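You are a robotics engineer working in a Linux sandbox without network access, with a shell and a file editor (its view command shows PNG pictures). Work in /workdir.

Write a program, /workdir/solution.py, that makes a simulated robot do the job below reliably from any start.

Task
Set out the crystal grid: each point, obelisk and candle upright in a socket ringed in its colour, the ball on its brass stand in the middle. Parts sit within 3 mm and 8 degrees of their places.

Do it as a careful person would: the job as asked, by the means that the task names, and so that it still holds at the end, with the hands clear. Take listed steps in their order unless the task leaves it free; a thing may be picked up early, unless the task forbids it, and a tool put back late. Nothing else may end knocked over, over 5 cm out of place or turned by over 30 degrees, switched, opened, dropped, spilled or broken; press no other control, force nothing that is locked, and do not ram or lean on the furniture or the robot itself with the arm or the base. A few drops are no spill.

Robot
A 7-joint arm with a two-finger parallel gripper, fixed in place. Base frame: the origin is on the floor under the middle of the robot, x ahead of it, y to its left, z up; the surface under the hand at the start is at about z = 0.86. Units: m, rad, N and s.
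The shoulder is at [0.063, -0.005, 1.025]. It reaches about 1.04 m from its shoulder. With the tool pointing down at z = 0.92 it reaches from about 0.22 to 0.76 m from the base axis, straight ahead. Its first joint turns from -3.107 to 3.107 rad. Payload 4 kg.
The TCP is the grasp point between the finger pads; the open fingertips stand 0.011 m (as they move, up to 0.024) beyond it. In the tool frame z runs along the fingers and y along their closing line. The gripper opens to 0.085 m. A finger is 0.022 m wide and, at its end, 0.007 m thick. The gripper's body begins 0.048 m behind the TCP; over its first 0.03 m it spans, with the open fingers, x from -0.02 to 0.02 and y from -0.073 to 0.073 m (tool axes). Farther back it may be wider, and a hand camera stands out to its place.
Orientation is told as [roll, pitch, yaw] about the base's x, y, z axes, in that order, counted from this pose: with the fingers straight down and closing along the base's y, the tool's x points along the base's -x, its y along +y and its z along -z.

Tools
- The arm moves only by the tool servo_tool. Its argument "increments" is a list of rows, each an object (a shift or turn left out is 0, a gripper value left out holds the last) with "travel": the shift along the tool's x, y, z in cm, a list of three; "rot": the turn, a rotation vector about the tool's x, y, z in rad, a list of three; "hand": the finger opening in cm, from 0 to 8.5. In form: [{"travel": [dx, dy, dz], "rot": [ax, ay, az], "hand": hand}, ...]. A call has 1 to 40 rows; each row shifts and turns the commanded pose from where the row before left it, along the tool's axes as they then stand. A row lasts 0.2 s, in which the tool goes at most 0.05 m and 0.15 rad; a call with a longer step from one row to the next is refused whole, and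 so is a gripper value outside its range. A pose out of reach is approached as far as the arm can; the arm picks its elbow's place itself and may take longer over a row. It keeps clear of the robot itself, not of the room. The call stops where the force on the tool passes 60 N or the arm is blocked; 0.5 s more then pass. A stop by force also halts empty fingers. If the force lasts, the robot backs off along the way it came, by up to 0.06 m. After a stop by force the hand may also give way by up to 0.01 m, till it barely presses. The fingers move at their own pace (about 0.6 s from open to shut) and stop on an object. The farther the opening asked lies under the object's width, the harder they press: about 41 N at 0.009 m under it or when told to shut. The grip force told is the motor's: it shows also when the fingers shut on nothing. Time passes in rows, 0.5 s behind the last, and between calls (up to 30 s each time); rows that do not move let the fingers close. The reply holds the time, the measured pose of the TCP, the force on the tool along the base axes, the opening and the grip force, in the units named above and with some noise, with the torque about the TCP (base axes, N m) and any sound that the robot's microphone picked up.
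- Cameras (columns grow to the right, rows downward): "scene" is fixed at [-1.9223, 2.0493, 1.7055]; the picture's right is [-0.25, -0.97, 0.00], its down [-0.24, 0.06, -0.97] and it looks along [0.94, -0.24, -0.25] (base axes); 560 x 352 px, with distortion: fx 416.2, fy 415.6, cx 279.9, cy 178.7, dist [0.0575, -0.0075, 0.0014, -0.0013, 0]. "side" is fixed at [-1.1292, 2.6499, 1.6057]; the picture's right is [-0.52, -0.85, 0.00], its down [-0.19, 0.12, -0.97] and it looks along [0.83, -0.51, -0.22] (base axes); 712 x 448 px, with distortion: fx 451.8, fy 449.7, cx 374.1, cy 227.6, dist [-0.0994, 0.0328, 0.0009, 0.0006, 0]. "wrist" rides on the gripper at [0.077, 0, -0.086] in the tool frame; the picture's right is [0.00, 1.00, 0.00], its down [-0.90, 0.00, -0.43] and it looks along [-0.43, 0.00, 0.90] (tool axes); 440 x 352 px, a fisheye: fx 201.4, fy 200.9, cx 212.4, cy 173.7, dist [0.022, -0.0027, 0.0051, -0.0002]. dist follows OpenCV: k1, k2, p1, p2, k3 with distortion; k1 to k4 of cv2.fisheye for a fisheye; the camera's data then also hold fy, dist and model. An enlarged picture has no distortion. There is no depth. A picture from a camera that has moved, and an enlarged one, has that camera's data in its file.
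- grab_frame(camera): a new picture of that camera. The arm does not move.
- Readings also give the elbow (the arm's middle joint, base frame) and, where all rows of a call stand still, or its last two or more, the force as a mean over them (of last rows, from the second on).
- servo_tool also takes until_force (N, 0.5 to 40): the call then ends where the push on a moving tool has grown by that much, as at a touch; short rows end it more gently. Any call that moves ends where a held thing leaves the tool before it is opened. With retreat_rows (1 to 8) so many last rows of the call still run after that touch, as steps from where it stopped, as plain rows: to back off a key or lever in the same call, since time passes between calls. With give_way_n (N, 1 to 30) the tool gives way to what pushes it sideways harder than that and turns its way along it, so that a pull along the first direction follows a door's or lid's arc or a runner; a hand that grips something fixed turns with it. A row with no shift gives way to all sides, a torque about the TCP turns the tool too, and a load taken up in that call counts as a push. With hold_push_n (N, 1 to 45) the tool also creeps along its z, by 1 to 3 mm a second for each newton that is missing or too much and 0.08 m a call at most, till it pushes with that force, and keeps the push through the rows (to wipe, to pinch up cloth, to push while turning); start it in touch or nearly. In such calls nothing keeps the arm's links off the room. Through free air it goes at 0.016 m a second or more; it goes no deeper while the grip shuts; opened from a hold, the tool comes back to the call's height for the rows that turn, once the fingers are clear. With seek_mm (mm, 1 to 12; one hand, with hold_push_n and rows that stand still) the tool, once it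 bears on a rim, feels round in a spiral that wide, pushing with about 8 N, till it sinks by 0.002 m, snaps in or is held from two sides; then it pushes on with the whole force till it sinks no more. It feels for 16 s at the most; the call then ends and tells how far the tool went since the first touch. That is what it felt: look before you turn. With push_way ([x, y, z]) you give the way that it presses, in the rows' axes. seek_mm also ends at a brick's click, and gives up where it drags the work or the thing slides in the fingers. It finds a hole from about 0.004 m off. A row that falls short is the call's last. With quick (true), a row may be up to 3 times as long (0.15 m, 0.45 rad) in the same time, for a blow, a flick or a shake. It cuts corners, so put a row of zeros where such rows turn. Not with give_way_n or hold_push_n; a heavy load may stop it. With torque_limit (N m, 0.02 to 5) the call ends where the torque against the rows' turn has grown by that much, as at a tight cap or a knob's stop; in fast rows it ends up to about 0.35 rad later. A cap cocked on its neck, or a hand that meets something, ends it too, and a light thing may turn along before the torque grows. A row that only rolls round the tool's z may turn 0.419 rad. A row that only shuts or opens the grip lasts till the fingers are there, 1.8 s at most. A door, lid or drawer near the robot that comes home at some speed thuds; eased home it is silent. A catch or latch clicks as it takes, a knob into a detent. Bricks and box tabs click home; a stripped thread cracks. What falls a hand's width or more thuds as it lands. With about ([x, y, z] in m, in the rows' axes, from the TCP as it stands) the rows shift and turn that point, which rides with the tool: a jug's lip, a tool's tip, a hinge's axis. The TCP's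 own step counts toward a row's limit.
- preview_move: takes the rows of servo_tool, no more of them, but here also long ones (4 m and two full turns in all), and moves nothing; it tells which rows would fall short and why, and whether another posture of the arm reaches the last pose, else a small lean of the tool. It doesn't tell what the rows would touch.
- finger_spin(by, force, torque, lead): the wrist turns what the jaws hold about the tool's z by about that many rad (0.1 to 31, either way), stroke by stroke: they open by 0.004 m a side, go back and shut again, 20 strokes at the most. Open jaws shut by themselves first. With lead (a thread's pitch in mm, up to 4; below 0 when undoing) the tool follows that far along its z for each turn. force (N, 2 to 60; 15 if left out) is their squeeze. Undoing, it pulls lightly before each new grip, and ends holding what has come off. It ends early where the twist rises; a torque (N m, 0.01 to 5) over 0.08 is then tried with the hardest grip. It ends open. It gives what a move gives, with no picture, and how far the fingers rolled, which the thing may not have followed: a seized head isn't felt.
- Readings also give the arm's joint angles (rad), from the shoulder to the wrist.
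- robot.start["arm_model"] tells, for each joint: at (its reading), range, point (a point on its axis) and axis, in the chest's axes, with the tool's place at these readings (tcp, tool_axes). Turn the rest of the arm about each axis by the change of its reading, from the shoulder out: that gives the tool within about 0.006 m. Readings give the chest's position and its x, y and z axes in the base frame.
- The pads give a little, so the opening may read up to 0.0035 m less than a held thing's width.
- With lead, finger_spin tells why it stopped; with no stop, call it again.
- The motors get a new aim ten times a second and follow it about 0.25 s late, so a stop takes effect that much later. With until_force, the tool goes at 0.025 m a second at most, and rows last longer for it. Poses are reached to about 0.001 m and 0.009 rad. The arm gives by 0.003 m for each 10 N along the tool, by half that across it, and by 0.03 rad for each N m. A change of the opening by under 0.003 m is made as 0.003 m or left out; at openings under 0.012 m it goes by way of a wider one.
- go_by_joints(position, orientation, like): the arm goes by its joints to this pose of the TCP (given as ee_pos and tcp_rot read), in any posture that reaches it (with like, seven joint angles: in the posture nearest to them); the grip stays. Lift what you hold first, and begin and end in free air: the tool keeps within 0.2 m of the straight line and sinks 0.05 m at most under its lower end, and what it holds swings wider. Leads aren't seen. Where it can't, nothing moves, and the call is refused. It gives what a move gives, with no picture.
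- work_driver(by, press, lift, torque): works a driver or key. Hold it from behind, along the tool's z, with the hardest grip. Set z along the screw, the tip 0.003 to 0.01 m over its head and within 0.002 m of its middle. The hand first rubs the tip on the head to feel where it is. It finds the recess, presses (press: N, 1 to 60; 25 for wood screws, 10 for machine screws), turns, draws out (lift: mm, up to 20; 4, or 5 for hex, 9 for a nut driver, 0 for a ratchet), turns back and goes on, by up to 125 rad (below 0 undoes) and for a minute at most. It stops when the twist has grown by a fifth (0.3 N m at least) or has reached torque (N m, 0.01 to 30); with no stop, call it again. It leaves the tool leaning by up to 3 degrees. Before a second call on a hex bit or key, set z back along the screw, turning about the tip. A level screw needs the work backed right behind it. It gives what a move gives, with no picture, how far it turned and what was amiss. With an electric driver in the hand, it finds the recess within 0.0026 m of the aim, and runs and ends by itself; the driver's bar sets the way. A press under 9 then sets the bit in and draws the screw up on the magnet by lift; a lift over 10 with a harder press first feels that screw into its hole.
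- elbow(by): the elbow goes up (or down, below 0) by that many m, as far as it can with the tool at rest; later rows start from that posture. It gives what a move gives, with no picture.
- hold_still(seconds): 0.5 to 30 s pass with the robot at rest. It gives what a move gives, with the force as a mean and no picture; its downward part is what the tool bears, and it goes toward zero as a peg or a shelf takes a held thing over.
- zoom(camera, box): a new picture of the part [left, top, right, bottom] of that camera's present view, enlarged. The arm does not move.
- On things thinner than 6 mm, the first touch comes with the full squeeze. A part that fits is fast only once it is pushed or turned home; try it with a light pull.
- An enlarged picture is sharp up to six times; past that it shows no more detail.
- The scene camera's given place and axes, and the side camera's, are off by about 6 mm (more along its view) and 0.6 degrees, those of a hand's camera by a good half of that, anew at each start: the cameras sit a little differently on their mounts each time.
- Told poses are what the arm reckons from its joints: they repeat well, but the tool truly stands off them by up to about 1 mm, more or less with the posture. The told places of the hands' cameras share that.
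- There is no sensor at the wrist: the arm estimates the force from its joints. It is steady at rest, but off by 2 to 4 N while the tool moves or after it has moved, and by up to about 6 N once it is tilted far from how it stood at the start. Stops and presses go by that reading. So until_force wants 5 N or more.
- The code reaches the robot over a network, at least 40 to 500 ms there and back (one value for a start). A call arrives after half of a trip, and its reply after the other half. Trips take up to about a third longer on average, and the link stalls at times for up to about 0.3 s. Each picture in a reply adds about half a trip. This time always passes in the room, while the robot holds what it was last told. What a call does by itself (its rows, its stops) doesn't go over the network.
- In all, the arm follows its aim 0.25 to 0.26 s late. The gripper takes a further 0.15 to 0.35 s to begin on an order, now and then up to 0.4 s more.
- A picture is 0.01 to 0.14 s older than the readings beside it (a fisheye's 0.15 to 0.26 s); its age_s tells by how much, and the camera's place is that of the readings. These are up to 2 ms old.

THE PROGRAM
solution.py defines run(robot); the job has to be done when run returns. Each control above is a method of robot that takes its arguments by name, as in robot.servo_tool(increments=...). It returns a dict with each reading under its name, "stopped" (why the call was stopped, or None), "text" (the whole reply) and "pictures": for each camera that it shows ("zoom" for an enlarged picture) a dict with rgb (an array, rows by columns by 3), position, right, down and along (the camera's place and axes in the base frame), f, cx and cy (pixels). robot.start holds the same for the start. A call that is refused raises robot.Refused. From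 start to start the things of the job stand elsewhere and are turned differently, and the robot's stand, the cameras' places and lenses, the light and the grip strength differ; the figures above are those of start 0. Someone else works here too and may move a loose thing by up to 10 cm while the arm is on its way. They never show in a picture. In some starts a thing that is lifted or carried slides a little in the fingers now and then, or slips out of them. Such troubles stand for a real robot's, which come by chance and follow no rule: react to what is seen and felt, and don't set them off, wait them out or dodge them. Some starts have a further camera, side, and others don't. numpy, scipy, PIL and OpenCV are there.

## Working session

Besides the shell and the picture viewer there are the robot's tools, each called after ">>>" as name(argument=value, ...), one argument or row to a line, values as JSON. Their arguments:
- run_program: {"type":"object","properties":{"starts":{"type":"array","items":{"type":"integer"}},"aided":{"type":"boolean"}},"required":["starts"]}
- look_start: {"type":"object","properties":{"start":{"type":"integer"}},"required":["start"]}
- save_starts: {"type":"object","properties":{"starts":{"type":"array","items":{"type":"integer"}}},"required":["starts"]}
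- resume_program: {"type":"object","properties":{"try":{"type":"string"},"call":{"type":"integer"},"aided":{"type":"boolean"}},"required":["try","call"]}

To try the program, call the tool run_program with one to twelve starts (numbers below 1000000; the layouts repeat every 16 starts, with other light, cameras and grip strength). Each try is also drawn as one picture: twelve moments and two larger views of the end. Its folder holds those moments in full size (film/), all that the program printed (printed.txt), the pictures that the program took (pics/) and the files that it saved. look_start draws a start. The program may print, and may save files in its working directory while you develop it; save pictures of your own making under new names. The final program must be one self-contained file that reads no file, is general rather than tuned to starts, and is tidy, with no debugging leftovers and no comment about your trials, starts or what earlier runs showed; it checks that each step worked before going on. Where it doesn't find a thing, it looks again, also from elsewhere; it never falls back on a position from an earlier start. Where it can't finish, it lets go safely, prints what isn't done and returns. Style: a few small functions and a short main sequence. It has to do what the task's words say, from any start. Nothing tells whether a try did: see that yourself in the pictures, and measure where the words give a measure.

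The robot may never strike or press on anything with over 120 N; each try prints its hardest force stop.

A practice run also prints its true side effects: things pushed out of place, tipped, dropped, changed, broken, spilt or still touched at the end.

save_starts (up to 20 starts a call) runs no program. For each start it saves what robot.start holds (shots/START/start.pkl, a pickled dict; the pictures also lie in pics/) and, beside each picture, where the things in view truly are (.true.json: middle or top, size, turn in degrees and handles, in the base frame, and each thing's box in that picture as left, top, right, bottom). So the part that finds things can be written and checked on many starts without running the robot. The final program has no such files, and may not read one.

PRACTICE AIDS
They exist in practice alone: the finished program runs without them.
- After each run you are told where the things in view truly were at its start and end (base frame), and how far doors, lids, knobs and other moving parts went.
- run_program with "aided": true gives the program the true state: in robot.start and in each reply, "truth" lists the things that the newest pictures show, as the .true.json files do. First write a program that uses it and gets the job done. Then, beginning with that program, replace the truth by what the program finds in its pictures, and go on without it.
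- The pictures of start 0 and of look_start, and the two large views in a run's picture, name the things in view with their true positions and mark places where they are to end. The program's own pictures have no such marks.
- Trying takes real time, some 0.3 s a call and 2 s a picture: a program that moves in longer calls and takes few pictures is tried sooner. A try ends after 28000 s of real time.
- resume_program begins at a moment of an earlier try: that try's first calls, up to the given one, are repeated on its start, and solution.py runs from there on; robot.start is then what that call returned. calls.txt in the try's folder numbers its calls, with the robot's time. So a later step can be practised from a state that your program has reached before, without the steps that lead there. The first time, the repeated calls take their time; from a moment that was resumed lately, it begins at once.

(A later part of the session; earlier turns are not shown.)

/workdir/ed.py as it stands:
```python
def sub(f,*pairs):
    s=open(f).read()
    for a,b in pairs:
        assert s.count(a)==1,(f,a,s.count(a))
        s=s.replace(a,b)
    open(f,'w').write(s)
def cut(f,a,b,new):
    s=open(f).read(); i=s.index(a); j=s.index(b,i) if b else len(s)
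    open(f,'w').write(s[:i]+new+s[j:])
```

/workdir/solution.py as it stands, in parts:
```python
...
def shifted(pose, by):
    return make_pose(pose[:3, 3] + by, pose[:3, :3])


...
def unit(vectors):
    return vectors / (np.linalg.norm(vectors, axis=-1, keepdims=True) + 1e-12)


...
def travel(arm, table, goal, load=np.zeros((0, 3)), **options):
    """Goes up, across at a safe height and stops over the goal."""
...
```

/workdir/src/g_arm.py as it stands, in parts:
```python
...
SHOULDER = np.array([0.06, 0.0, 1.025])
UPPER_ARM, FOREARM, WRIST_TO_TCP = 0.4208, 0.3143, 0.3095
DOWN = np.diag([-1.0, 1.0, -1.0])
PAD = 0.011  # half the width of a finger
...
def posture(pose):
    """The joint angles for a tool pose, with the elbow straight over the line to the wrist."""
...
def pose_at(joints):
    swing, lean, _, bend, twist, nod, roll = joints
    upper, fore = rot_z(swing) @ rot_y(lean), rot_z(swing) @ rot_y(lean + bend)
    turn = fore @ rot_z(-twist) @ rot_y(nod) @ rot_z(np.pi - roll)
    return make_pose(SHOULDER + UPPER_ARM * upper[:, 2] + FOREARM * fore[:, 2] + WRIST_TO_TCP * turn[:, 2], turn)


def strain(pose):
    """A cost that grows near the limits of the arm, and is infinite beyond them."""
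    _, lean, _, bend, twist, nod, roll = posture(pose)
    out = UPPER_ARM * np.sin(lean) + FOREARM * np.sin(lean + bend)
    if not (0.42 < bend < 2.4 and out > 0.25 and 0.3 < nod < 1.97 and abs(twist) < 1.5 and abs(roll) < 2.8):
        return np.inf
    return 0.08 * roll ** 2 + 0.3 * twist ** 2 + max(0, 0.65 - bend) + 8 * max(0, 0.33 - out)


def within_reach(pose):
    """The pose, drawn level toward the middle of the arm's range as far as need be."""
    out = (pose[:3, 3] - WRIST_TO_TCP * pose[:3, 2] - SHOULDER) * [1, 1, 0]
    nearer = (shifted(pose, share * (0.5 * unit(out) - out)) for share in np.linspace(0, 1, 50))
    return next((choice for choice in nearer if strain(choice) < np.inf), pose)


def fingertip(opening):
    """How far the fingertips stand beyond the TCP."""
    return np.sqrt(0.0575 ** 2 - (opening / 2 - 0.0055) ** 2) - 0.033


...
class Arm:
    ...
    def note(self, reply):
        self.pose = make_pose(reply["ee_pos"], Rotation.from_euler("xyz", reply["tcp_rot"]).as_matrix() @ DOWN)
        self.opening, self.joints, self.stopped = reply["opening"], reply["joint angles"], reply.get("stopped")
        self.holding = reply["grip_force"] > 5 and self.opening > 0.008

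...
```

View /workdir/v/m.png

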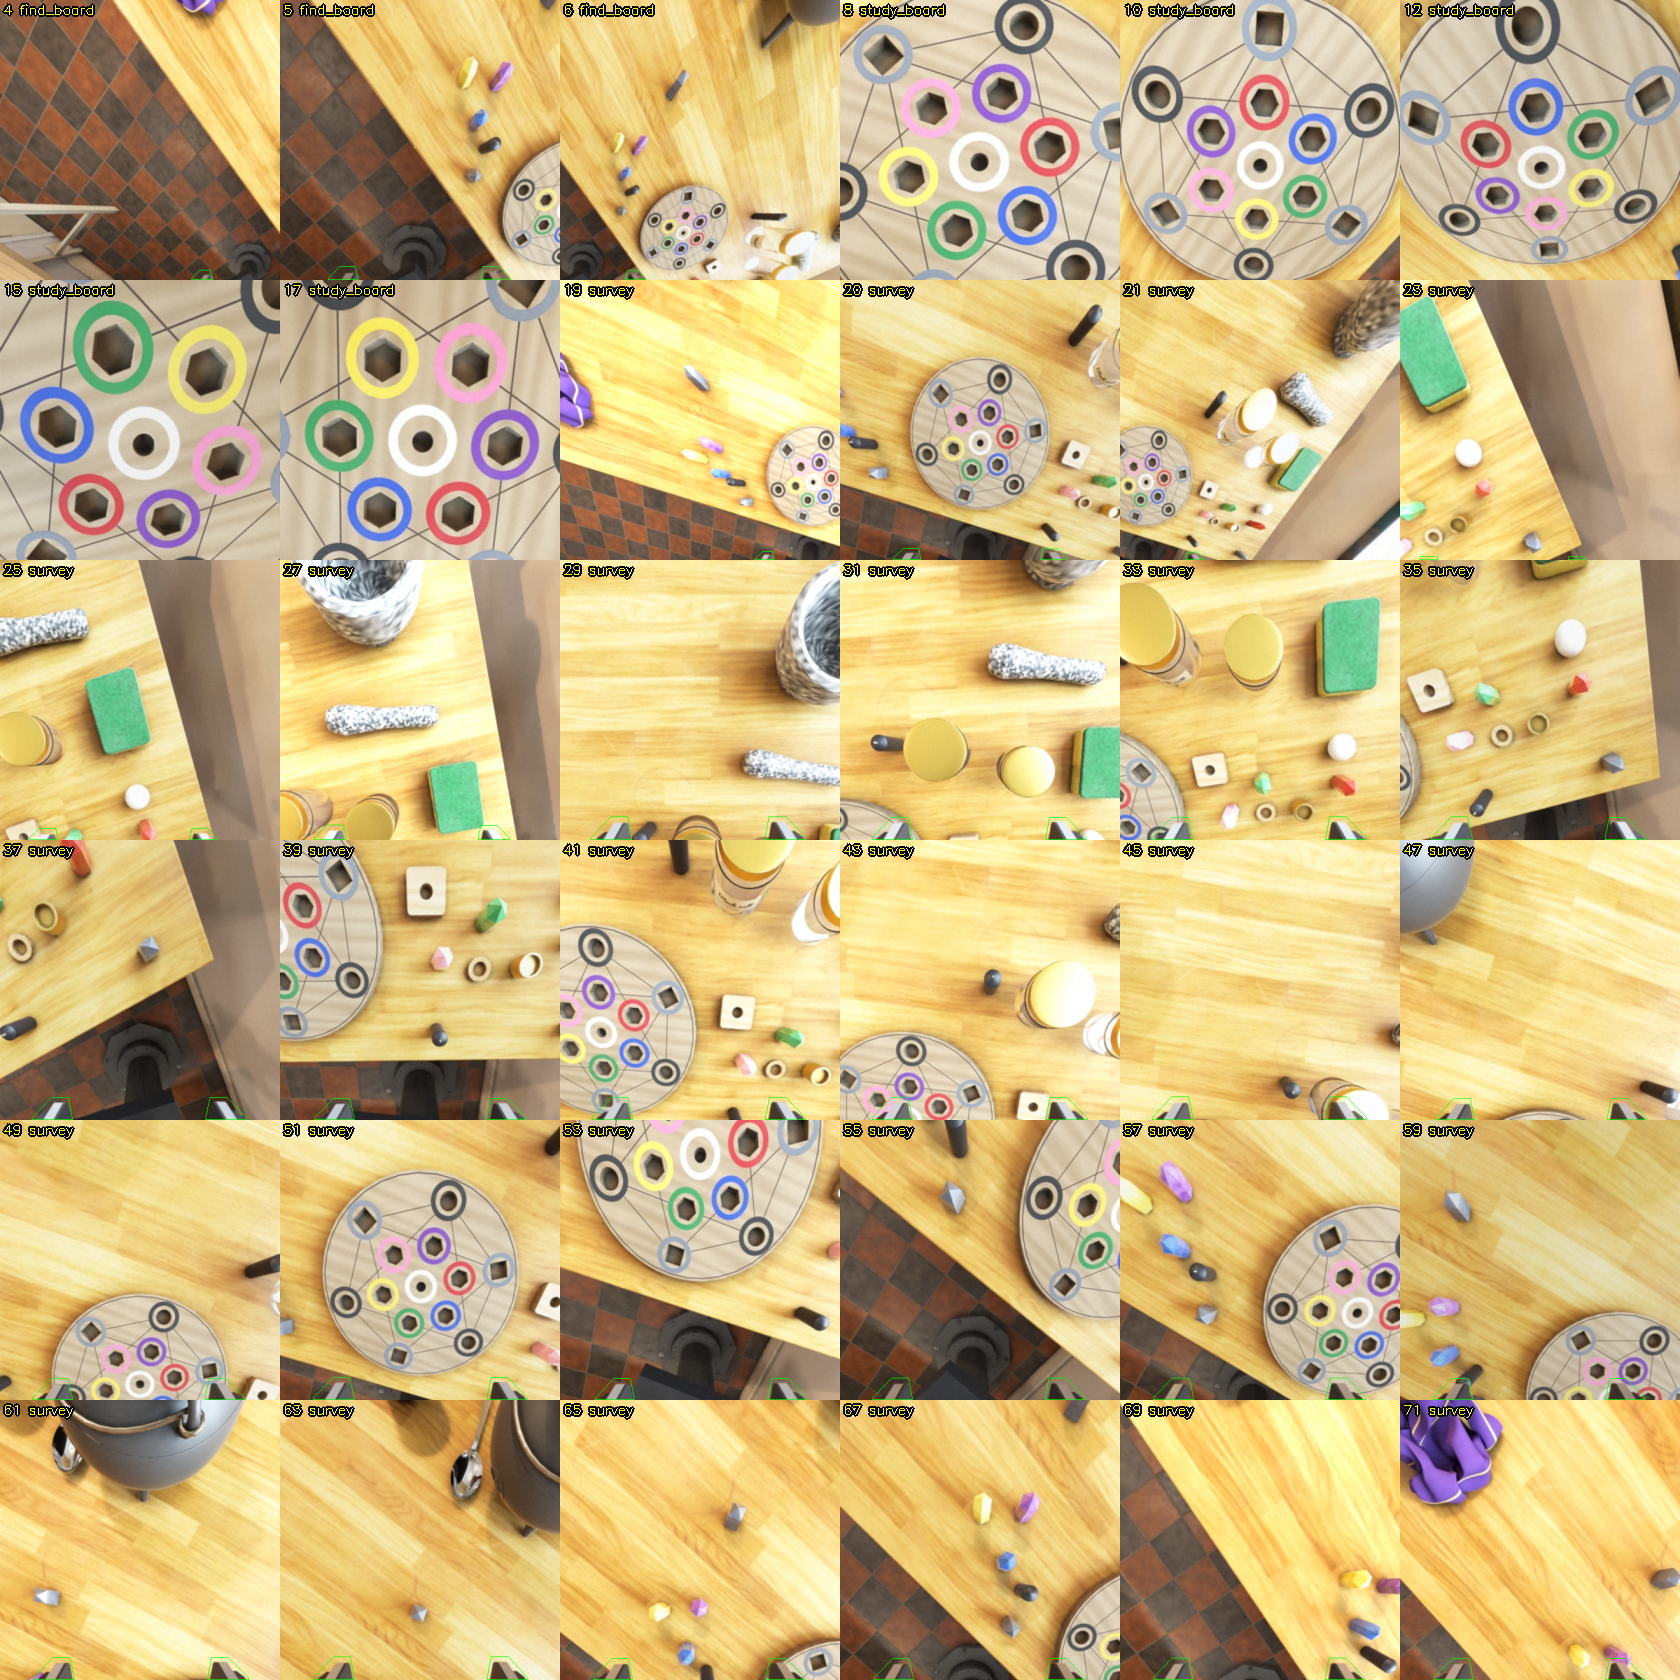

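```bash
cd /workdir && cat src/b_view.py src/c_board.py src/d_shapes.py
```

```text
# ---------------------------------------------------------------- pictures

def sample(image, pixels):
    """The image's values at the given (column, row) places, which may have any leading shape."""
    flat = np.asarray(pixels, np.float32).reshape(-1, 2)
    padded = np.zeros((-(-len(flat) // 1024) * 1024 or 1024, 2), np.float32)
    padded[:len(flat)] = flat
    got = cv2.remap(image, padded.reshape(-1, 1024, 2), None, cv2.INTER_LINEAR, borderMode=cv2.BORDER_REPLICATE)
    return got.reshape(len(padded), -1)[:len(flat)].reshape(pixels.shape[:-1] + image.shape[2:])


def camera_pose(picture):
    axes = np.array([picture["right"], picture["down"], picture["along"]]).T
    return make_pose(picture["position"], Rotation.from_matrix(axes).as_matrix())


class View:
    """An enlarged picture with its pinhole camera; hidden marks the pixels that show the fingers."""

    def __init__(self, picture, correction=np.eye(4)):
        self.rgb = picture["rgb"].astype(np.float32)
        self.told = camera_pose(picture)
        self.pose = self.told @ correction
        self.f, self.centre = picture["f"], np.array([picture["cx"], picture["cy"]]) - 0.5
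        self.hidden = np.zeros(self.rgb.shape[:2], np.float32)
        self.floor = 0.0  # what lies under this height is sunk into the board
        self.tones = self.whitened()
        self.edge_maps = {}

    def whitened(self):
        """The colours, mixed so that wood grain, shade and noise count little and alike."""
        soft = cv2.GaussianBlur(self.rgb, (0, 0), 1.0)
        steps = np.concatenate([(soft[2::3, ::3] - soft[:-2:3, ::3]).reshape(-1, 3),
                                (soft[::3, 2::3] - soft[::3, :-2:3]).reshape(-1, 3)]) / 2
        size = np.linalg.norm(steps, axis=1)
        steps = steps[size <= np.percentile(size, 80)]
        values, axes = np.linalg.eigh(steps.T @ steps / len(steps))
        return (self.rgb @ (axes / np.sqrt(values + 0.15 * values[-1] + 0.05))).astype(np.float32)

    def edge_map(self, blur):
        """Edge strength from 0 to 1 and doubled edge direction, as a vector for each pixel."""
        if blur not in self.edge_maps:
            soft = cv2.GaussianBlur(self.tones, (0, 0), max(0.8, 0.5 * blur))
            gx, gy = (cv2.Sobel(soft, cv2.CV_32F, dx, 1 - dx, scale=1 / 8) for dx in (1, 0))
            xx, yy, xy = (gx * gx).sum(2), (gy * gy).sum(2), (gx * gy).sum(2)
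            edges = np.stack([xx - yy, 2 * xy], 2) / (xx + yy + 16 / max(1, 0.5 * blur))[..., None]
            self.edge_maps[blur] = cv2.GaussianBlur(edges, (0, 0), max(0.5, 0.7 * blur))
        return self.edge_maps[blur]

    @property
    def eye(self):
        return self.pose[:3, 3]

    def project(self, points, pose=None):
        pose = self.pose if pose is None else pose
        local = (points - pose[:3, 3]) @ pose[:3, :3]
        return local[..., :2] / np.maximum(local[..., 2:], 1e-3) * self.f + self.centre

    def scale(self, point):
        """Pixels for each metre at that point."""
        return self.f / max((point - self.eye) @ self.pose[:3, 2], 1e-3)

    def shows(self, pixels, border=2):
        rows, columns = self.hidden.shape
        inside = ((pixels > border) & (pixels < np.array([columns, rows]) - 1 - border)).all(-1)
        return inside & (sample(self.hidden, pixels) < 0.5)

    def trace(self, points, tangents):
        """Pixels and normals in the picture for points on edges."""
        pixels = self.project(points)
        along = unit(self.project(points + 1e-4 * tangents) - pixels)
        return pixels, np.stack([along[..., 1], -along[..., 0]], -1)

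    def outline(self, points):
        """The pixels inside the convex outline of these points."""
        mask = np.zeros(self.hidden.shape, np.uint8)
        cv2.fillConvexPoly(mask, cv2.convexHull(self.project(points).clip(-1e6, 1e6).round().astype(np.int32)), 1)
        return mask

    def hide(self, points, margin=0.001):
        """Leaves the pixels of a convex thing out of all fits."""
        if ((points - self.eye) @ self.pose[:3, 2]).min() > 0.01:
            size = 1 + 2 * round(margin * self.scale(points.mean(0)))
            self.hidden = np.maximum(self.hidden, cv2.dilate(self.outline(points), np.ones((size, size))))

    def edge_support(self, pixels, normals, blur):
        """How well the picture's edges run with these: 1 is perfect, and chance gives 0."""
        edges = sample(self.edge_map(blur), pixels)
        nx, ny = normals[..., 0], normals[..., 1]
        return edges[..., 0] * (nx * nx - ny * ny) + edges[..., 1] * 2 * nx * ny

    def nearest_edges(self, pixels, normals, reach):
        """The places of the best edges within reach pixels across these, and a weight for each."""
        offsets = np.arange(-np.ceil(reach) - 3, np.ceil(reach) + 3.1, 0.5)
        along = np.stack([-normals[:, 1], normals[:, 0]], 1)
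        lines = pixels[:, None] + offsets[:, None] * normals[:, None]
        profile = sum(sample(self.tones, lines + side * along[:, None]) for side in (-1.5, 0, 1.5)) / 3
        strength = 2 * np.linalg.norm(ndimage.gaussian_filter1d(profile, 1.8, axis=1, order=1), axis=2)
        before, here, after = strength[:, :-2], strength[:, 1:-1], strength[:, 2:]
        nearness = np.exp(-0.5 * (offsets[1:-1] / reach) ** 2) * (abs(offsets[1:-1]) <= reach)
        merit = (here >= before) & (here > after)
        merit = merit * np.sqrt(here) * nearness
        at = np.arange(len(pixels)), merit.argmax(1)
        curve = np.minimum(before[at] - 2 * here[at] + after[at], -1e-6)
        offset = offsets[1:-1][at[1]] + 0.25 * np.clip((before[at] - after[at]) / curve, -1, 1)
        weight = (merit[at] > 0) * here[at] ** 2 / (here[at] ** 2 + 25) * self.shows(pixels, reach)
        return pixels + offset[:, None] * normals, weight


def plan_view(view, image, corner, shape, cell, z):
    """The image of a view laid onto a level grid (rows along x), and where the view shows that grid."""
    to_plane = np.array([[0, cell, corner[0]], [cell, 0, corner[1]], [0, 0, z]]) - np.outer(view.eye, UP)
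    lens = np.array([[view.f, 0, view.centre[0]], [0, view.f, view.centre[1]], [0, 0, 1]])
    warp = lens @ view.pose[:3, :3].T @ to_plane
    flags = cv2.INTER_LINEAR | cv2.WARP_INVERSE_MAP
    rows, columns = np.ogrid[:shape[0], :shape[1]]
    ahead = warp[2, 0] * columns + warp[2, 1] * rows + warp[2, 2] > 0
    shown = cv2.warpPerspective(1 - view.hidden, warp, shape[::-1], flags=flags) > 0.99
    return cv2.warpPerspective(image, warp, shape[::-1], flags=flags, borderMode=cv2.BORDER_REPLICATE), shown & ahead


# ---------------------------------------------------------------- the board

BOARD_RADIUS, BOARD_THICKNESS = 0.129, 0.020
RING_RADII = (0.0155, 0.0213)
SOCKETS = np.vstack([ring(0.052, 6), ring(0.104, 6), np.zeros((1, 3))])


def ring_edges(board, count=24):
    """Points and tangents on both edges of all the coloured rings."""
    points = SOCKETS[:, None] + np.vstack([ring(radius, count) for radius in RING_RADII])
    tangents = np.tile(ring(1, count, phase=np.pi / 2), (2 * len(SOCKETS), 1))
    return apply(board, points.reshape(-1, 3)), tangents @ board[:3, :3].T


def spot_board(view, z):
    """The pose at which the pattern of rings best fits one picture."""
    cell, size = 0.002, 600
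    corner = view.eye[:2] - cell * size / 2
    colours, shown = plan_view(view, view.rgb, corner, (size, size), cell, z)
    distance = cell * np.hypot(*np.mgrid[-14:15, -14:15])
    band, around = abs(distance - 0.0184) < 0.0025, abs(distance - 0.0245) < 0.002
    contrast = cv2.filter2D(colours, -1, band / band.sum() - around / around.sum())
    rings = np.minimum(np.linalg.norm(contrast, axis=2), 60) * shown
    best = (-1, None)
    for yaw in np.radians(np.arange(0, 60, 2)):
        steps = np.round(SOCKETS @ rot_z(yaw).T / cell).astype(int)
        total = sum(np.roll(rings, (-dx, -dy), (0, 1)) for dx, dy, _ in steps)
        at = np.unravel_index(total.argmax(), total.shape)
        if total[at] > best[0]:
            best = total[at], make_pose([*(corner + cell * np.array(at)), z], rot_z(yaw))
    return best[1]


def match_rings(view, board, reach):
    """Ring edges as points of the board, with the pixels, normals and weights they are seen at."""
    pixels, normals = view.trace(*ring_edges(board, 48))
    found, weight = view.nearest_edges(pixels, normals, max(1.5, reach * view.scale(board[:3, 3])))
    seen = weight > 0.3
    return ring_edges(np.eye(4), 48)[0][seen], found[seen], normals[seen], weight[seen]


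def ring_misfit(view, board, matches, camera=None):
    points, found, normals, weight = matches
    return ((view.project(apply(board, points), camera) - found) * normals).sum(1) * weight


def moved_board(board, change):
    return board @ make_pose(change[:3], rot_z(change[3]))


def ring_support(view, board, blur=1):
    """How well the rings in sight bear out that pose of the board: 1 is perfect, and chance gives 0."""
    pixels, normals = view.trace(*ring_edges(board, 48))
    shown = view.shows(pixels)
    return view.edge_support(pixels, normals, blur)[shown].sum() / max(shown.sum(), 30)


def fit_board(view, board, search=0.012):
    """The board's pose as this picture shows it, and its support."""
    points, tangents = ring_edges(board)
    shifts = grid_shifts(search, 0.001)
    pixels, normals = view.project(points + shifts[:, None]), view.trace(points, tangents)[1]
    blur = max(1, round(0.001 * view.scale(board[:3, 3])))
    board = shifted(board, shifts[(view.edge_support(pixels, normals, blur) * view.shows(pixels)).sum(1).argmax()])
    for reach in (0.0028, 0.0015, 0.0007):
        matches = match_rings(view, board, reach)
        if len(matches[0]) < 30:
            return board, 0.0
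        loose = np.array([0.01, 0.01, 0.003, 0.05])
        fit = least_squares(lambda x: np.r_[ring_misfit(view, moved_board(board, x * loose), matches), x],
                            np.zeros(4), loss="cauchy", f_scale=max(0.5, 0.3 * reach * view.scale(board[:3, 3])))
        board = moved_board(board, fit.x * loose)
    return board, ring_support(view, board)


def fit_board_widely(view, board):
    """The best fit of the board in a picture whose camera is not yet calibrated."""
    fits = [fit_board(view, shifted(board, rise * UP), 0.036) for rise in np.linspace(-0.015, 0.015, 5)]
    return max(fits, key=lambda fit: fit[1])


def calibrate(views, board):
    """The board's pose and the correction of the camera's told pose that make all views agree."""
    matches = [match_rings(view, fit_board_widely(view, board)[0], 0.0007) for view in views]
    loose = np.array([0.03, 0.03, 0.01, 0.2, 0.003, 0.003, 0.006, 0.007, 0.007, 0.007])

    def misfit(x):
        pose, correction = moved_board(board, x[:4] * loose[:4]), step_pose(x[4:] * loose[4:])
        errors = [ring_misfit(view, pose, m, view.told @ correction) / np.sqrt(len(m[0]) + 1)
                  for view, m in zip(views, matches)]
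        return np.r_[np.concatenate(errors) / 0.15, x]

    x = least_squares(misfit, np.zeros(10)).x * loose
    return moved_board(board, x[:4]), step_pose(x[4:])


# ---------------------------------------------------------------- the shapes of the parts

ROUND = 40


class Solid:
    """A convex body with that many sides round its z axis; the profile lists (half width, height)."""

    def __init__(self, sides, profile):
        loops = [ring(half / np.cos(np.pi / sides), sides, z, -np.pi / sides) for half, z in profile]
        self.corners = np.vstack(loops)
        walls = [np.cross(np.roll(low, -1, 0) - low, high - low) for low, high in zip(loops, loops[1:])]
        self.normals = unit(np.vstack(walls + [-UP, UP]))
        self.levels = (self.normals * np.vstack(loops[:-1] + [loops[0][0], loops[-1][0]])).sum(1)
        bottom, top, edges = len(self.normals) - 2, len(self.normals) - 1, []
        for row, side in np.ndindex(len(loops), sides):
            here, last = row * sides + side, row == len(loops) - 1
            edges.append((here, row * sides + (side + 1) % sides, here - sides if row else bottom,
                          top if last else here))
            if not last:
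                edges.append((here, here + sides, here, row * sides + (side - 1) % sides))
        edges = np.array(edges)
        self.ends, self.faces = self.corners[edges[:, :2]], edges[:, 2:]
        self.sharp = self.normals[self.faces].prod(1).sum(1) < 0.95

    def edges_from(self, eye):
        """The edges seen from there, and for each whether it belongs to the outline."""
        facing = (self.normals @ eye > self.levels)[self.faces].sum(1)
        seen = (facing == 1) | ((facing == 2) & self.sharp)
        return self.ends[seen], facing[seen] == 1

    def streaks_from(self, eye):
        """Lines along the near side of a round body, as highlights on polished metal run."""
        streaks = self.ends[~self.sharp][::2]
        return streaks[unit(streaks[:, 0, :2]) @ unit(eye[:2]) > 0.6]

    def covers(self, points, eye):
        """Whether the body stands between the points and the eye."""
        height, rate = points @ self.normals.T - self.levels + 2e-4, (eye - points) @ self.normals.T
        crossing = -height / np.where(abs(rate) < 1e-9, 1e-9, rate)
        return np.where(rate < 0, crossing, 0).max(1).clip(0) < np.where(rate >= 0, crossing, 1).min(1)


def loop_edges(points):
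    return np.stack([points, np.roll(points, -1, 0)], 1)


@dataclass(frozen=True, eq=False)
class Shape:
    """A kind of part.  Its origin is the middle of its foot, and a flat side faces along its x."""
    name: str
    solids: tuple
    sides: int        # 0 for a round part
    width: float      # where the fingers take it
    middle: float     # the height of its centre of mass
    depth: float      # how far its foot sinks under the top of the board
    hold: tuple       # the lowest and highest place for the fingers
    falls: tuple      # the angles of its axis from the vertical at which it can rest after a fall

    @property
    def radius(self):
        return self.width / 2 / (np.cos(np.pi / self.sides) if self.sides else 1)

    @property
    def height(self):
        return self.corners[:, 2].max()

    @property
    def corners(self):
        return np.vstack([solid.corners for solid in self.solids])

    @property
    def skin(self):
        """Points along all its edges."""
        return np.vstack([np.linspace(a, b, 2 + int(np.linalg.norm(b - a) / 0.005))[:-1]
                          for solid in self.solids for a, b in solid.ends])

    @property
    def turns(self):
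        """The turns about its axis that leave it looking the same."""
        count = self.sides or 24
        return [make_pose(np.zeros(3), rot_z(2 * np.pi * index / count)) for index in range(count)]

    def centre(self, pose):
        return apply(pose, self.middle * UP)

    def edges_from(self, eye):
        if self.name == "ball":
            away = self.middle * UP - eye
            squeeze = self.radius ** 2 / (away @ away)
            across = np.linalg.svd(away[None])[2][1:]
            rim = self.middle * UP - squeeze * away + ring(self.radius * np.sqrt(1 - squeeze), ROUND)[:, :2] @ across
            return loop_edges(rim), np.ones(ROUND, bool)
        found = [solid.edges_from(eye) for solid in self.solids]
        if self.name == "stand" and eye[2] > self.height:
            found.append((loop_edges(ring(CUP_RADIUS, ROUND, self.height)), np.zeros(ROUND, bool)))
        return np.vstack([ends for ends, _ in found]), np.concatenate([outer for _, outer in found])

    def edge_points(self, pose, view, count, sheen=True):
        """Points and tangents spread over the edges seen in a view, and which lie on the outline."""
        eye = apply(np.linalg.inv(pose), view.eye)
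        ends, outer = self.edges_from(eye)
        if sheen and self.name == "stand" and abs(pose[2, 2]) < 0.9:
            streaks = self.solids[0].streaks_from(eye)
            ends, outer = np.vstack([ends, streaks]), np.r_[outer, np.zeros(len(streaks), bool)]
        spans = ends[:, 1] - ends[:, 0]
        lengths = np.linalg.norm(np.cross(spans, unit(ends[:, 0] - eye)), axis=1)
        marks = (np.arange(count) + 0.5) / count * lengths.sum()
        which = np.searchsorted(lengths.cumsum(), marks)
        share = 1 - (lengths.cumsum()[which] - marks) / lengths[which]
        points = ends[which, 0] + spans[which] * np.clip(share, 0.1, 0.9)[:, None]
        keep = apply(pose, points)[:, 2] > view.floor
        for solid in self.solids if len(self.solids) > 1 else ():
            keep &= ~solid.covers(points, eye)
        return apply(pose, points[keep]), unit(spans[which][keep]) @ pose[:3, :3].T, outer[which][keep]

    def resting(self, place, heading, fall=0.0):
        """Its pose upright or fallen, with its centre of mass over that place of a level surface."""
        turn = rot_z(heading) @ rot_y(fall)
        origin = place - turn[:, 2] * self.middle
        origin[2] = place[2] - (self.corners @ turn[2]).min()
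        return make_pose(origin, turn)


CUP_RADIUS = 0.011
BALL_SEAT = 0.0293  # the ball rests this high over the foot of the stand
POINT = Shape("point", (Solid(6, [(0.010, 0), (0.010, 0.044), (0.0003, 0.0595)]),),
              6, 0.020, 0.025, 0.010, (0.031, 0.040), (np.pi / 2,))
OBELISK = Shape("obelisk", (Solid(4, [(0.010, 0), (0.0085, 0.035), (0.0003, 0.0455)]),),
                4, 0.020, 0.019, 0.010, (0.025, 0.033), (np.pi / 2 + 0.04,))
CANDLE = Shape("candle", (Solid(ROUND, [(0.009, 0), (0.0098, 0.0008), (0.0098, 0.0578), (0.0008, 0.063)]),),
               0, 0.020, 0.030, 0.010, (0.038, 0.050), (np.pi / 2,))
STAND = Shape("stand", (Solid(ROUND, [(0.0139, 0.009), (0.0139, 0.033)]),
                        Solid(ROUND, [(0.0051, 0), (0.0059, 0.0008), (0.0059, 0.009)])),
              0, 0.028, 0.019, 0.009, (0.022, 0.030), (np.pi / 2, np.pi))
BALL = Shape("ball", (Solid(12, [(0.018 * np.sin(a), 0.018 * (1 - np.cos(a))) for a in np.linspace(0.01, 3.13, 7)]),),
             0, 0.036, 0.018, 0.0, (0.018, 0.018), ())


def support(shape, pose, views, blur=1):
    """How well the views bear out that shape at that pose: 1 is perfect, and chance gives 0."""
    total = count = 0.0
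    for view in views:
        points, tangents, outer = shape.edge_points(pose, view, 120)
        pixels, normals = view.trace(points, tangents)
        weight = view.shows(pixels) * np.where(outer, 1.0, 0.5)
        total, count = total + view.edge_support(pixels, normals, blur) @ weight, count + weight.sum()
    return total / max(count, 30)


def refine(shape, pose, views, frame, loose, reaches=(0.002, 0.001, 0.0005, 0.0004)):
    """Fits the pose to the edges.  It may move along and turn about the frame's axes by about loose."""
    loose, into, x = np.asarray(loose, float), np.linalg.inv(frame), np.zeros(6)

    def moved(change):
        return frame @ step_pose(change * loose) @ into @ pose

    for reach in reaches:
        now, rows, gaps, weights = moved(x), [], [], []
        nudges = [moved(x + 1e-3 * e) @ np.linalg.inv(now) for e in np.eye(6)]
        for view in views:
            points, tangents, outer = shape.edge_points(now, view, 200, sheen=False)
            pixels, normals = view.trace(points, tangents)
            scale = view.scale(now[:3, 3])
            pixel_reach = max(1.5, reach * scale)
            found, weight = view.nearest_edges(pixels, normals, pixel_reach)
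            rows.append(np.stack([((view.project(apply(n, points)) - pixels) * normals).sum(1) * 1e3
                                  for n in nudges], 1) / pixel_reach)
            gaps.append(((found - pixels) * normals).sum(1) / pixel_reach)
            weights.append(weight * np.where(outer, 1.0, 0.5))
        rows, gaps, weights, step = np.vstack(rows), np.concatenate(gaps), np.concatenate(weights), np.zeros(6)
        for _ in range(5):
            trust = weights / (1 + ((gaps - rows @ step) / 0.35) ** 2)
            step = np.linalg.solve(rows.T * trust @ rows + np.eye(6), rows.T * trust @ gaps - x)
        x = x + step
    return moved(x)


def best_shift(shape, pose, views, shifts, step, handicaps=0.0):
    """The pose moved by the one of the shifts that the views bear out best, and that support."""
    total, count = np.zeros(len(shifts)), np.full(len(shifts), 15.0)
    for view in views:
        points, tangents, outer = shape.edge_points(pose, view, 48)
        pixels, normals = view.project(points + shifts[:, None]), view.trace(points, tangents)[1]
        blur = int(np.clip(round(0.7 * step * view.scale(pose[:3, 3])), 1, 6))
        weight = view.shows(pixels) * np.where(outer, 1.0, 0.4)
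        total, count = total + (view.edge_support(pixels, normals, blur) * weight).sum(1), count + weight.sum(1)
    fits = total / count - handicaps
    return shifted(pose, shifts[fits.argmax()]), fits.max()


def settle(shape, pose, views, search):
    """The best pose of a resting part within search of the given one; a fallen one may lie end for end."""
    centre, askew = shape.centre(pose), abs(pose[2, 2]) < 0.9
    turns = np.arange(0, 2 * np.pi / shape.sides - 0.01, 0.13) if shape.sides else [0.0]
    axis = UP if askew else pose[:3, 2]
    if askew:
        turns = np.add.outer([0, np.pi], np.linspace(-0.24, 0.24, 5)).ravel()
    step = max(0.001, search / 12)
    starts = [best_shift(shape, turned(pose, make_pose(centre), turn * axis), views, grid_shifts(search, step), step)
              for turn in turns]
    fits = []
    for start, _ in sorted(starts, key=lambda start: -start[1])[:4 if askew else 2]:
        frame = make_pose(shape.centre(start))
        fits.append(refine(shape, start, views, frame, [0.005, 0.005, 0, 0, 0, 0.3 if askew or shape.sides else 0]))
    return max(fits, key=lambda fit: support(shape, fit, views))
```

```bash
cd /workdir && cat src/e_find.py src/f_table.py; cat sm.py; cat t23.py | head -40
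```

```text
# ---------------------------------------------------------------- finding the parts

SURE, DOUBTFUL = 0.5, 0.36  # merits of a sighting


@dataclass(eq=False)
class Part:
    name: str
    shape: Shape
    colour: tuple
    ring_colour: tuple
    socket: np.ndarray = None  # its socket's pose on the board
    pose: np.ndarray = None    # where it was last seen
    found: bool = False        # whether it is known to be there
    placed: bool = False
    searches: int = 0
    not_at: list = field(default_factory=list)  # poses that a close look did not bear out
    failed: list = field(default_factory=list)  # tool poses from which it could not be taken

    @property
    def centre(self):
        return self.shape.centre(self.pose)

    @property
    def upright(self):
        return self.pose[2, 2] > 0.9


def list_parts():
    """The parts in the order of the work, with the rough colours of each and of its ring."""
    return [Part("amethyst point", POINT, (181, 117, 180), (135, 92, 200)),
            Part("rose quartz point", POINT, (231, 180, 179), (248, 160, 210)),
            Part("citrine point", POINT, (234, 212, 95), (247, 235, 95)),
            Part("aventurine point", POINT, (129, 189, 115), (76, 168, 110)),
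            Part("sodalite point", POINT, (113, 130, 184), (77, 112, 228)),
            Part("jasper point", POINT, (216, 99, 67), (218, 82, 92)),
            *(Part("obelisk", OBELISK, (133, 119, 107), (148, 158, 176)) for _ in range(3)),
            *(Part("candle", CANDLE, (72, 64, 55), (75, 80, 86)) for _ in range(3)),
            Part("stand", STAND, (172, 128, 53), (252, 252, 252)),
            Part("ball", BALL, (226, 226, 224), None)]


def colour_gap(seen, wanted):
    """How far two colours lie apart; brightness counts little."""
    ratio = np.log((np.asarray(seen) + 20) / (np.asarray(wanted) + 20))
    return np.hypot(np.sqrt(3) * ratio.std(-1), 0.3 * ratio.mean(-1))


def colour_of(shape, pose, views):
    masks = [cv2.erode(view.outline(apply(pose, shape.corners)), np.ones((3, 3))) > view.hidden for view in views]
    colours = [np.percentile(view.rgb[mask], 35, axis=0) for view, mask in zip(views, masks) if mask.any()]
    return np.mean(colours, 0) if colours else np.zeros(3)


def merit(part, pose, views):
    """How well the views show the part there.  Lying brass mirrors the wood, and a ring can pass for the ball."""
    gap = colour_gap(colour_of(part.shape, pose, views), part.colour)
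    allowance = {STAND: 0.17 * (abs(pose[2, 2]) < 0.9), BALL: -0.15}.get(part.shape, 0)
    return support(part.shape, pose, views) - 0.4 * gap - max(0, gap - 0.3) + allowance


def ring_colour(board, socket, views):
    bands = [view.project(apply(board, socket * [1, 1, 0] + ring(np.mean(RING_RADII), 24))) for view in views]
    return np.median(np.vstack([sample(view.rgb, band)[view.shows(band)] for view, band in zip(views, bands)]), 0)


def assign_sockets(parts, board, views):
    """Gives each part a socket ringed in its colour; the ball goes where the stand goes."""
    colours = [ring_colour(board, socket, views) for socket in SOCKETS]
    sides = [(6,)] * 6 + [(4, 0)] * 6 + [(0,)]
    gaps = [[colour_gap(colour, part.ring_colour) + (part.shape.sides not in fits)
             for colour, fits in zip(colours, sides)] for part in parts[:-1]]
    for part, index in zip(parts, linear_sum_assignment(gaps)[1]):
        x, y, _ = SOCKETS[index]
        part.socket = make_pose([x, y, -part.shape.depth], rot_z(np.arctan2(y, x)))
    parts[-1].socket = shifted(parts[-2].socket, BALL_SEAT * UP)


def views_of(views, point, most=5):
    """The views that show a point, the nearest first."""
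    showing = [view for view in views if view.shows(view.project(point), 8)]
    return sorted(showing, key=lambda view: np.linalg.norm(view.eye - point))[:most]


def rough_sighting(shape, colours, place, views, fall):
    """The best fit of a resting part in one of these colours within 15 mm of a place, and its support."""
    shifts = 0.0025 * np.mgrid[-6:6, -6:6, 0:1].reshape(3, -1).T + [0.00125, 0.00125, 0]
    cores = shape.centre(shape.resting(place, 0, fall)) + shifts + ring(0.005, 5)[:, None]
    seen = np.percentile(np.vstack([sample(view.rgb, view.project(cores)) for view in views]), 35, axis=0)
    handicaps = np.maximum(0, np.min([colour_gap(seen, colour) for colour in colours], 0) - 0.35)
    headings = np.arange(0, 2 * np.pi / shape.sides - 0.01, 0.53) if shape.sides else [0.0]
    if np.sin(fall) > 0.1:
        headings = np.arange(24) * np.pi / 12
    return max((best_shift(shape, shape.resting(place, heading, fall), views, shifts, 0.0025, handicaps)
                for heading in headings), key=lambda fit: fit[1])


def sightings(parts, views, places, falls):
    """What may be one of these parts at these places, as (merit, part, pose); falls gives a shape's angles."""
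    stances = [(shape, fall) for shape in dict.fromkeys(part.shape for part in parts) for fall in falls(shape)]
    found = []
    for place in places:
        near = views_of(views, place + 0.02 * UP, 4)
        for shape, fall in stances if len(near) > 1 else ():
            alike = [part for part in parts if part.shape is shape]
            pose, fit = rough_sighting(shape, [part.colour for part in alike], place, near, fall)
            showing = views_of(views, shape.centre(pose))
            if fit > (0.14 if shape is STAND else 0.2) and len(showing) > 1:
                pose = settle(shape, pose, showing, 0.006 if fall else 0.003)
                found += [(merit(part, pose, showing), part, pose) for part in alike]
    return found


def leaning_sightings(part, views, centre):
    """Merits and poses for the part near that centre, however it leans; so free a fit counts for less."""
    shape, near = part.shape, views_of(views, centre)
    shifts = np.vstack([grid_shifts(0.0125, 0.0025) + rise * UP for rise in np.arange(-0.015, 0.021, 0.005)])
    rolls = np.arange(0, 2 * np.pi / shape.sides - 0.01, 0.53) if shape.sides else [0.0]
    turns = [rot_z(heading) @ rot_y(fall) @ rot_z(roll) for fall in np.arange(0, 2.4, 0.26) for roll in rolls
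             for heading in np.linspace(0, 2 * np.pi, 1 + int(23 * np.sin(fall)), endpoint=False)]
    starts = [best_shift(shape, make_pose(centre - shape.middle * turn[:, 2], turn), near, shifts, 0.0025)
              for turn in (turns[:1] if shape is BALL else turns)]
    for pose, _ in sorted(starts, key=lambda start: -start[1])[:8]:
        pose = refine(shape, pose, near, make_pose(shape.centre(pose)),
                      [0.005] * 3 + [0.2 * (shape is not BALL)] * 3, (0.003, 0.003, 0.002, 0.002, 0.001, 0.001))
        yield merit(part, pose, near) - 0.14, pose


def take_sightings(parts, found, least):
    """Gives the parts that are missing the best sightings at places that no other part holds."""
    for score, part, pose in sorted(found, key=lambda sighting: -sighting[0]):
        centre = part.shape.centre(pose)
        taken = any(np.linalg.norm(other.centre - centre) < 0.017 for other in parts if other.found)
        refuted = any(np.linalg.norm((wrong - pose)[:3, 3]) < 0.01 and wrong[:3, 2] @ pose[:3, 2] > 0.96
                      for wrong in part.not_at)
        if score > (SURE + 0.05 if refuted else least) and not part.found and not taken:
            part.pose, part.found = pose, True


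# ---------------------------------------------------------------- the table and what else is on it

CELL, CELLS = 0.005, 280


def hue_of(rgb):
    red, green, blue = np.moveaxis(rgb, -1, 0)
    return np.arctan2(np.sqrt(3) * (green - blue), 2 * red - green - blue)


def busy_pixels(view, z):
    """From 0 to 1: whether each pixel lies near an edge that is stronger than the grain of the wood."""
    size = 1 + 2 * round(0.005 * view.f / (view.eye[2] - z))
    edges = cv2.dilate(np.linalg.norm(view.edge_map(1), axis=2), np.ones((size, size)))
    return np.clip((edges - 0.62) / 0.15, 0, 1)


class Table:
    """A map of the table round the board."""

    def __init__(self, board, views):
        self.board, self.board_lost, self.z = board, False, board[2, 3] - BOARD_THICKNESS
        self.corner = board[:2, 3] - CELL * CELLS / 2
        self.cells = np.dstack([*(self.corner[:, None, None] + CELL * np.mgrid[:CELLS, :CELLS]),
                                np.full((CELLS, CELLS), self.z)])
        self.rim = self.find_rim(board, views)
        self.inside = self.depth_map(self.rim)
        self.room = self.depth_map(np.vstack([self.rim, ring(0.25, 12, self.z)]))
        self.clutter = np.zeros((0, 3))

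    def agreement(self, views, images, height, finer=1, doubt=0.3):
        """For each cell at that height, the mean of the images of the views that show it."""
        total = count = 0
        for view, image in zip(views, images):
            laid, shown = plan_view(view, image, self.corner, (finer * CELLS,) * 2, CELL / finer, self.z + height)
            total, count = total + laid.T * shown.T, count + shown.T
        return (total / (count + np.float32(doubt))).T

    def find_rim(self, board, views):
        """The outline of all that has the colour of the wood next to the board."""
        beside = [view.project(apply(board, ring(BOARD_RADIUS + 0.02, 60, -BOARD_THICKNESS))) for view in views]
        wood = np.median(np.vstack([sample(v.rgb, b)[v.shows(b)] for v, b in zip(views, beside)]), 0)
        wooden = [(abs(hue_of(view.rgb) - hue_of(wood) - 0.1) < 0.3) &
                  (view.rgb[..., 1] - view.rgb[..., 2] > 0.55 * (wood[1] - wood[2])) for view in views]
        share = self.agreement(views, [mask.astype(np.float32) for mask in wooden], 0)
        labels = ndimage.label(ndimage.binary_opening(share > 0.5, iterations=2))[0]
        points = self.cells[labels == 1 + np.bincount(labels.ravel())[1:].argmax()]
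        return points[ConvexHull(points[:, :2]).vertices]

    def depth_map(self, points):
        """How far each cell lies inside the convex outline of the points."""
        sides = ConvexHull(points[:, :2]).equations
        return -(self.cells[..., :2] @ sides[:, :2].T + sides[:, 2]).max(2)

    def read(self, grid, points):
        return sample(grid.astype(np.float32), (points[..., 1::-1] - self.corner[::-1]) / CELL)

    def ground(self, points):
        """The height of the board or the table under the points."""
        on_board = np.linalg.norm(points[..., :2] - self.board[:2, 3], axis=-1) < BOARD_RADIUS
        return self.z + BOARD_THICKNESS * on_board

    def busy_places(self, views, centre, reach):
        """The middles of the 30 mm tiles near centre on which the views agree that there is something."""
        busy = self.agreement(views, [busy_pixels(view, self.z) for view in views], 0.015) * (self.inside > 0.008)
        tiles = np.unique(np.argwhere(ndimage.uniform_filter(busy, 3) > 0.55) // 6, axis=0)
        places = self.corner + CELL * (6 * tiles + 2.5)
        places = places[np.linalg.norm(places - centre[:2], axis=1) < reach]
        return np.column_stack([places, self.ground(places)])

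    def map_clutter(self, views, parts):
        """Collects the points under all edges in space on which the views agree, but for the board and parts."""
        known = [apply(part.pose, part.shape.corners) for part in parts if part.found]
        known.append(apply(self.board, np.vstack([ring(BOARD_RADIUS, 24, z) for z in (0, -BOARD_THICKNESS)])))
        images = []
        for view in views:
            size = 1 + 2 * round(0.005 * view.f / (view.eye[2] - self.z))
            beyond = cv2.dilate(1 - view.outline(self.rim), np.ones((size, size)), iterations=2)
            explained = cv2.dilate(beyond + sum(map(view.outline, known)), np.ones((size, size))) > 0
            cos, sin = rot_z(2 * np.arctan2(view.pose[1, 0], view.pose[0, 0]))[:2, 0]
            images.append(view.edge_map(2) @ np.float32([[cos, sin], [sin, -cos]]) * ~explained[..., None])
        heights = np.arange(0, 0.125, 0.004)
        votes, levels = np.zeros((2, 2 * CELLS, 2 * CELLS))
        for height in heights:
            vote = np.linalg.norm(self.agreement(views, images, height, 2, 1), axis=2)
            votes, levels = np.maximum(votes, vote), np.where(vote > votes, height, levels)
        labels = ndimage.label(votes > 0.42, np.ones((3, 3)))[0]
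        cells = np.argwhere((labels > 0) & (np.bincount(labels.ravel())[labels] > 9))
        tops = np.column_stack([self.corner + CELL / 2 * cells, self.z + levels[tuple(cells.T)]])
        columns = np.vstack([tops - drop * UP for drop in heights])
        self.clutter = CELL * np.unique(np.round(columns[columns[:, 2] > self.z + 0.005] / CELL), axis=0)
import re,sys,glob
for f in sorted(sum((glob.glob(f'runs/{a}*/log.txt') for a in sys.argv[1:]),[])):
    L=open(f).read().split('\n'); n=0; out=[]; part=''; mins={}
    def mn(k,v): mins[k]=min(mins.get(k,9),v)
    for i,l in enumerate(L):
        l=re.sub(' +',' ',l)
        m=re.match(r' #(\d+)',l)
        if m: n=int(m.group(1))
        if l.startswith('> advance:'): part=l[10:14]
        if 'seek_mm' in l: out.append(f'#{n} {part} seek '+(re.search(r'touch: (\[.*?\])',L[i+1]) or [0,'?'])[1])
        if l.startswith('! TROUBLE') and not L[i-1].startswith('! TROUBLE'): out.append(f'#{n} {part} '+l[10:90])
        if 'SLID' in l: out.append(f'#{n} '+l[20:])
        if 'leant' in l or 'sound' in l: out.append(f'#{n} '+l[5:110])
        if 'Traceback' in l: out.append('CRASH')
        if l.startswith('< lower_into') and 'False' in l: out.append(f'#{n} '+l[2:])
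        if l.startswith('< is_seated'):
            m=re.search(r'(True|False) n(\d) ([\d.-]+)',l); mn('seat'+m[2],float(m[3]))
            if m[1]=='False': out.append(f'#{n} '+l[2:])
        if l.startswith('< close_look'): mn('close',float(re.search(r'merit ([\d.]+)',l)[1]))
        if l.startswith('< measure_hold'): mn('hold',max(map(float,re.search(r'fit ([\d.-]+) ([\d.-]+)',l).groups())))
        if l.startswith(' board d'): mn('board',float(l.split()[-1]))
        if l.startswith('< choose_move'):
            c=float(re.search(r'cost ([\d.]+)',l)[1])
            if c>8 and L[i+1].startswith('> pick'): out.append(f'#{n} {part} '+l[19:].split(' q[')[0])
        if l.startswith(' sight'):
            if (n>77 and '[' in l) or ('MISS' in l and '0.36' in l[:12]): out.append(f'#{n}'+(l if len(l)<130 else ' '+';'.join(x for x in l.split(';') if 'MISS' in x)))
            for v in re.findall(r'\] ([\d.]+)',l): mn('sight',float(v))
    print(f[5:-8],mins); [print('    ',o) for o in out]
from show import *
def scene(run,lo,hi,idx,placed):
    T,parts=state(run); R=[x for x in pickle.load(open(f'runs/{run}/rec.pkl','rb')) if lo<=x['n']<=hi]
    for x in R: x['pic']['rgb']=cv2.imdecode(x['pic']['rgb'],1)
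    V=[view_of(x) for x in R]
    for i in placed: parts[i].pose=T.board@parts[i].socket; parts[i].placed=True
    for i in idx: parts[i].found=False
    return T,parts,V
if __name__=='__main__':
    T,parts,V=scene('017_start4',374,383,[7],range(7))
    find_parts(T,parts,V,np.array([.69,.256,.86]),.1); p=parts[7]; print(p.pose)
    others=[q for q in parts if q is not p]
    print(list(free_spots(T,others)))
    skins=cKDTree(np.vstack([apply(o.pose,o.shape.skin) for o in others])); cl=cKDTree(T.clutter)
    for g,w,c in grips(p):
        print(round(c,2),w,[round(hand_cost(T,skins,cl,p.pose@t@g,hand_points(w+SPARE),apply(np.linalg.inv(g),p.shape.corners)),1) for t in p.shape.turns])
    print(best_move(T,parts,p).cost)
```

```bash
cd /workdir && python - <<'E'
from ed import *
cut('src/g_arm.py', 'def within_reach(pose):', 'def fingertip(opening):', '''def within_reach(pose):
    """The pose, drawn toward the shoulder where the elbow or the wrist would come to its stop."""
    for _ in range(20):
        bend, nod = posture(pose)[[3, 5]]
        if bend > LEAST_BEND and nod < MOST_NOD:
            break
        pose = shifted(pose, 0.003 * unit((SHOULDER - pose[:3, 3]) * [1, 1, 0]))
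    return pose


''')
sub('src/g_arm.py', ('''    if not (0.42 < bend < 2.4 and out > 0.25 and 0.3 < nod < 1.97 and abs(twist) < 1.5 and abs(roll) < 2.8):''',
'''    if not (LEAST_BEND < bend < 2.4 and out > 0.25 and 0.3 < nod < MOST_NOD and abs(twist) < 1.5 and abs(roll) < 2.8):'''),
('''DOWN = np.diag''', '''LEAST_BEND, MOST_NOD = 0.42, 1.97  # of the elbow and of the wrist
DOWN = np.diag'''))
E
sed -n 1,62p src/g_arm.py
cat src/[a-z]_*.py > solution.py && cat >> solution.py <<'E'

np.set_printoptions(precision=3, suppress=True, linewidth=200)
def run(robot):
    class A(Arm):
        def __init__(s, r):
            s.robot = r; s.note(r.start); s.aim = s.pose
    class T: z = 0.86
    arm = A(robot); p0 = arm.pose
    goal = pose_at([1.08, 1.17, 0, 0.87, 0.98, 1.57, -2.12]); pick = pose_at([0.5, 1.05, 0, 0.8, -0.41, 1.69, -0.8])
    for g in (goal, pick, shifted(pick, -0.09 * pick[:3, 2]), pick, pose_at([1.23, 1.19, 0, 0.84, 0.91, 1.69, -2.19]), pick):
        try: travel(arm, T, g, np.array([[0, 0, 0.03]]))
        except Trouble as t: print('TROUBLE', t)
        print(arm.pose[:3, 3], np.array(arm.joints))
E
```

```text
# ---------------------------------------------------------------- the arm

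SHOULDER = np.array([0.06, 0.0, 1.025])
UPPER_ARM, FOREARM, WRIST_TO_TCP = 0.4208, 0.3143, 0.3095
LEAST_BEND, MOST_NOD = 0.42, 1.97  # of the elbow and of the wrist
DOWN = np.diag([-1.0, 1.0, -1.0])
PAD = 0.011  # half the width of a finger
WIDE_OPEN = 0.085


def tool_turn(head, tilt):
    """The tool's axes when its camera side points along head and is raised by tilt."""
    return rot_z(head + np.pi) @ rot_y(tilt) @ DOWN


def bearing(point):
    return np.arctan2(point[1] - SHOULDER[1], point[0] - SHOULDER[0])


def posture(pose):
    """The joint angles for a tool pose, with the elbow straight over the line to the wrist."""
    wrist = pose[:3, 3] - WRIST_TO_TCP * pose[:3, 2] - SHOULDER
    bend = np.arccos(np.clip((wrist @ wrist - UPPER_ARM ** 2 - FOREARM ** 2) / (2 * UPPER_ARM * FOREARM), -1, 1))
    swing = np.arctan2(wrist[1], wrist[0])
    lean = (np.arctan2(np.hypot(*wrist[:2]), wrist[2])
            - np.arctan2(FOREARM * np.sin(bend), UPPER_ARM + FOREARM * np.cos(bend)))
    hand = (rot_z(swing) @ rot_y(lean + bend)).T @ pose[:3, :3] @ rot_z(np.pi)
    return np.array([swing, lean, 0, bend, -np.arctan2(hand[1, 2], hand[0, 2]),
                     np.arccos(np.clip(hand[2, 2], -1, 1)), -np.arctan2(hand[2, 1], -hand[2, 0])])


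def pose_at(joints):
    swing, lean, _, bend, twist, nod, roll = joints
    upper, fore = rot_z(swing) @ rot_y(lean), rot_z(swing) @ rot_y(lean + bend)
    turn = fore @ rot_z(-twist) @ rot_y(nod) @ rot_z(np.pi - roll)
    return make_pose(SHOULDER + UPPER_ARM * upper[:, 2] + FOREARM * fore[:, 2] + WRIST_TO_TCP * turn[:, 2], turn)


def strain(pose):
    """A cost that grows near the limits of the arm, and is infinite beyond them."""
    _, lean, _, bend, twist, nod, roll = posture(pose)
    out = UPPER_ARM * np.sin(lean) + FOREARM * np.sin(lean + bend)
    if not (LEAST_BEND < bend < 2.4 and out > 0.25 and 0.3 < nod < MOST_NOD and abs(twist) < 1.5 and abs(roll) < 2.8):
        return np.inf
    return 0.08 * roll ** 2 + 0.3 * twist ** 2 + max(0, 0.65 - bend) + 8 * max(0, 0.33 - out)


def within_reach(pose):
    """The pose, drawn toward the shoulder where the elbow or the wrist would come to its stop."""
    for _ in range(20):
        bend, nod = posture(pose)[[3, 5]]
        if bend > LEAST_BEND and nod < MOST_NOD:
            break
        pose = shifted(pose, 0.003 * unit((SHOULDER - pose[:3, 3]) * [1, 1, 0]))
    return pose


def fingertip(opening):
    """How far the fingertips stand beyond the TCP."""
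    return np.sqrt(0.0575 ** 2 - (opening / 2 - 0.0055) ** 2) - 0.033
```

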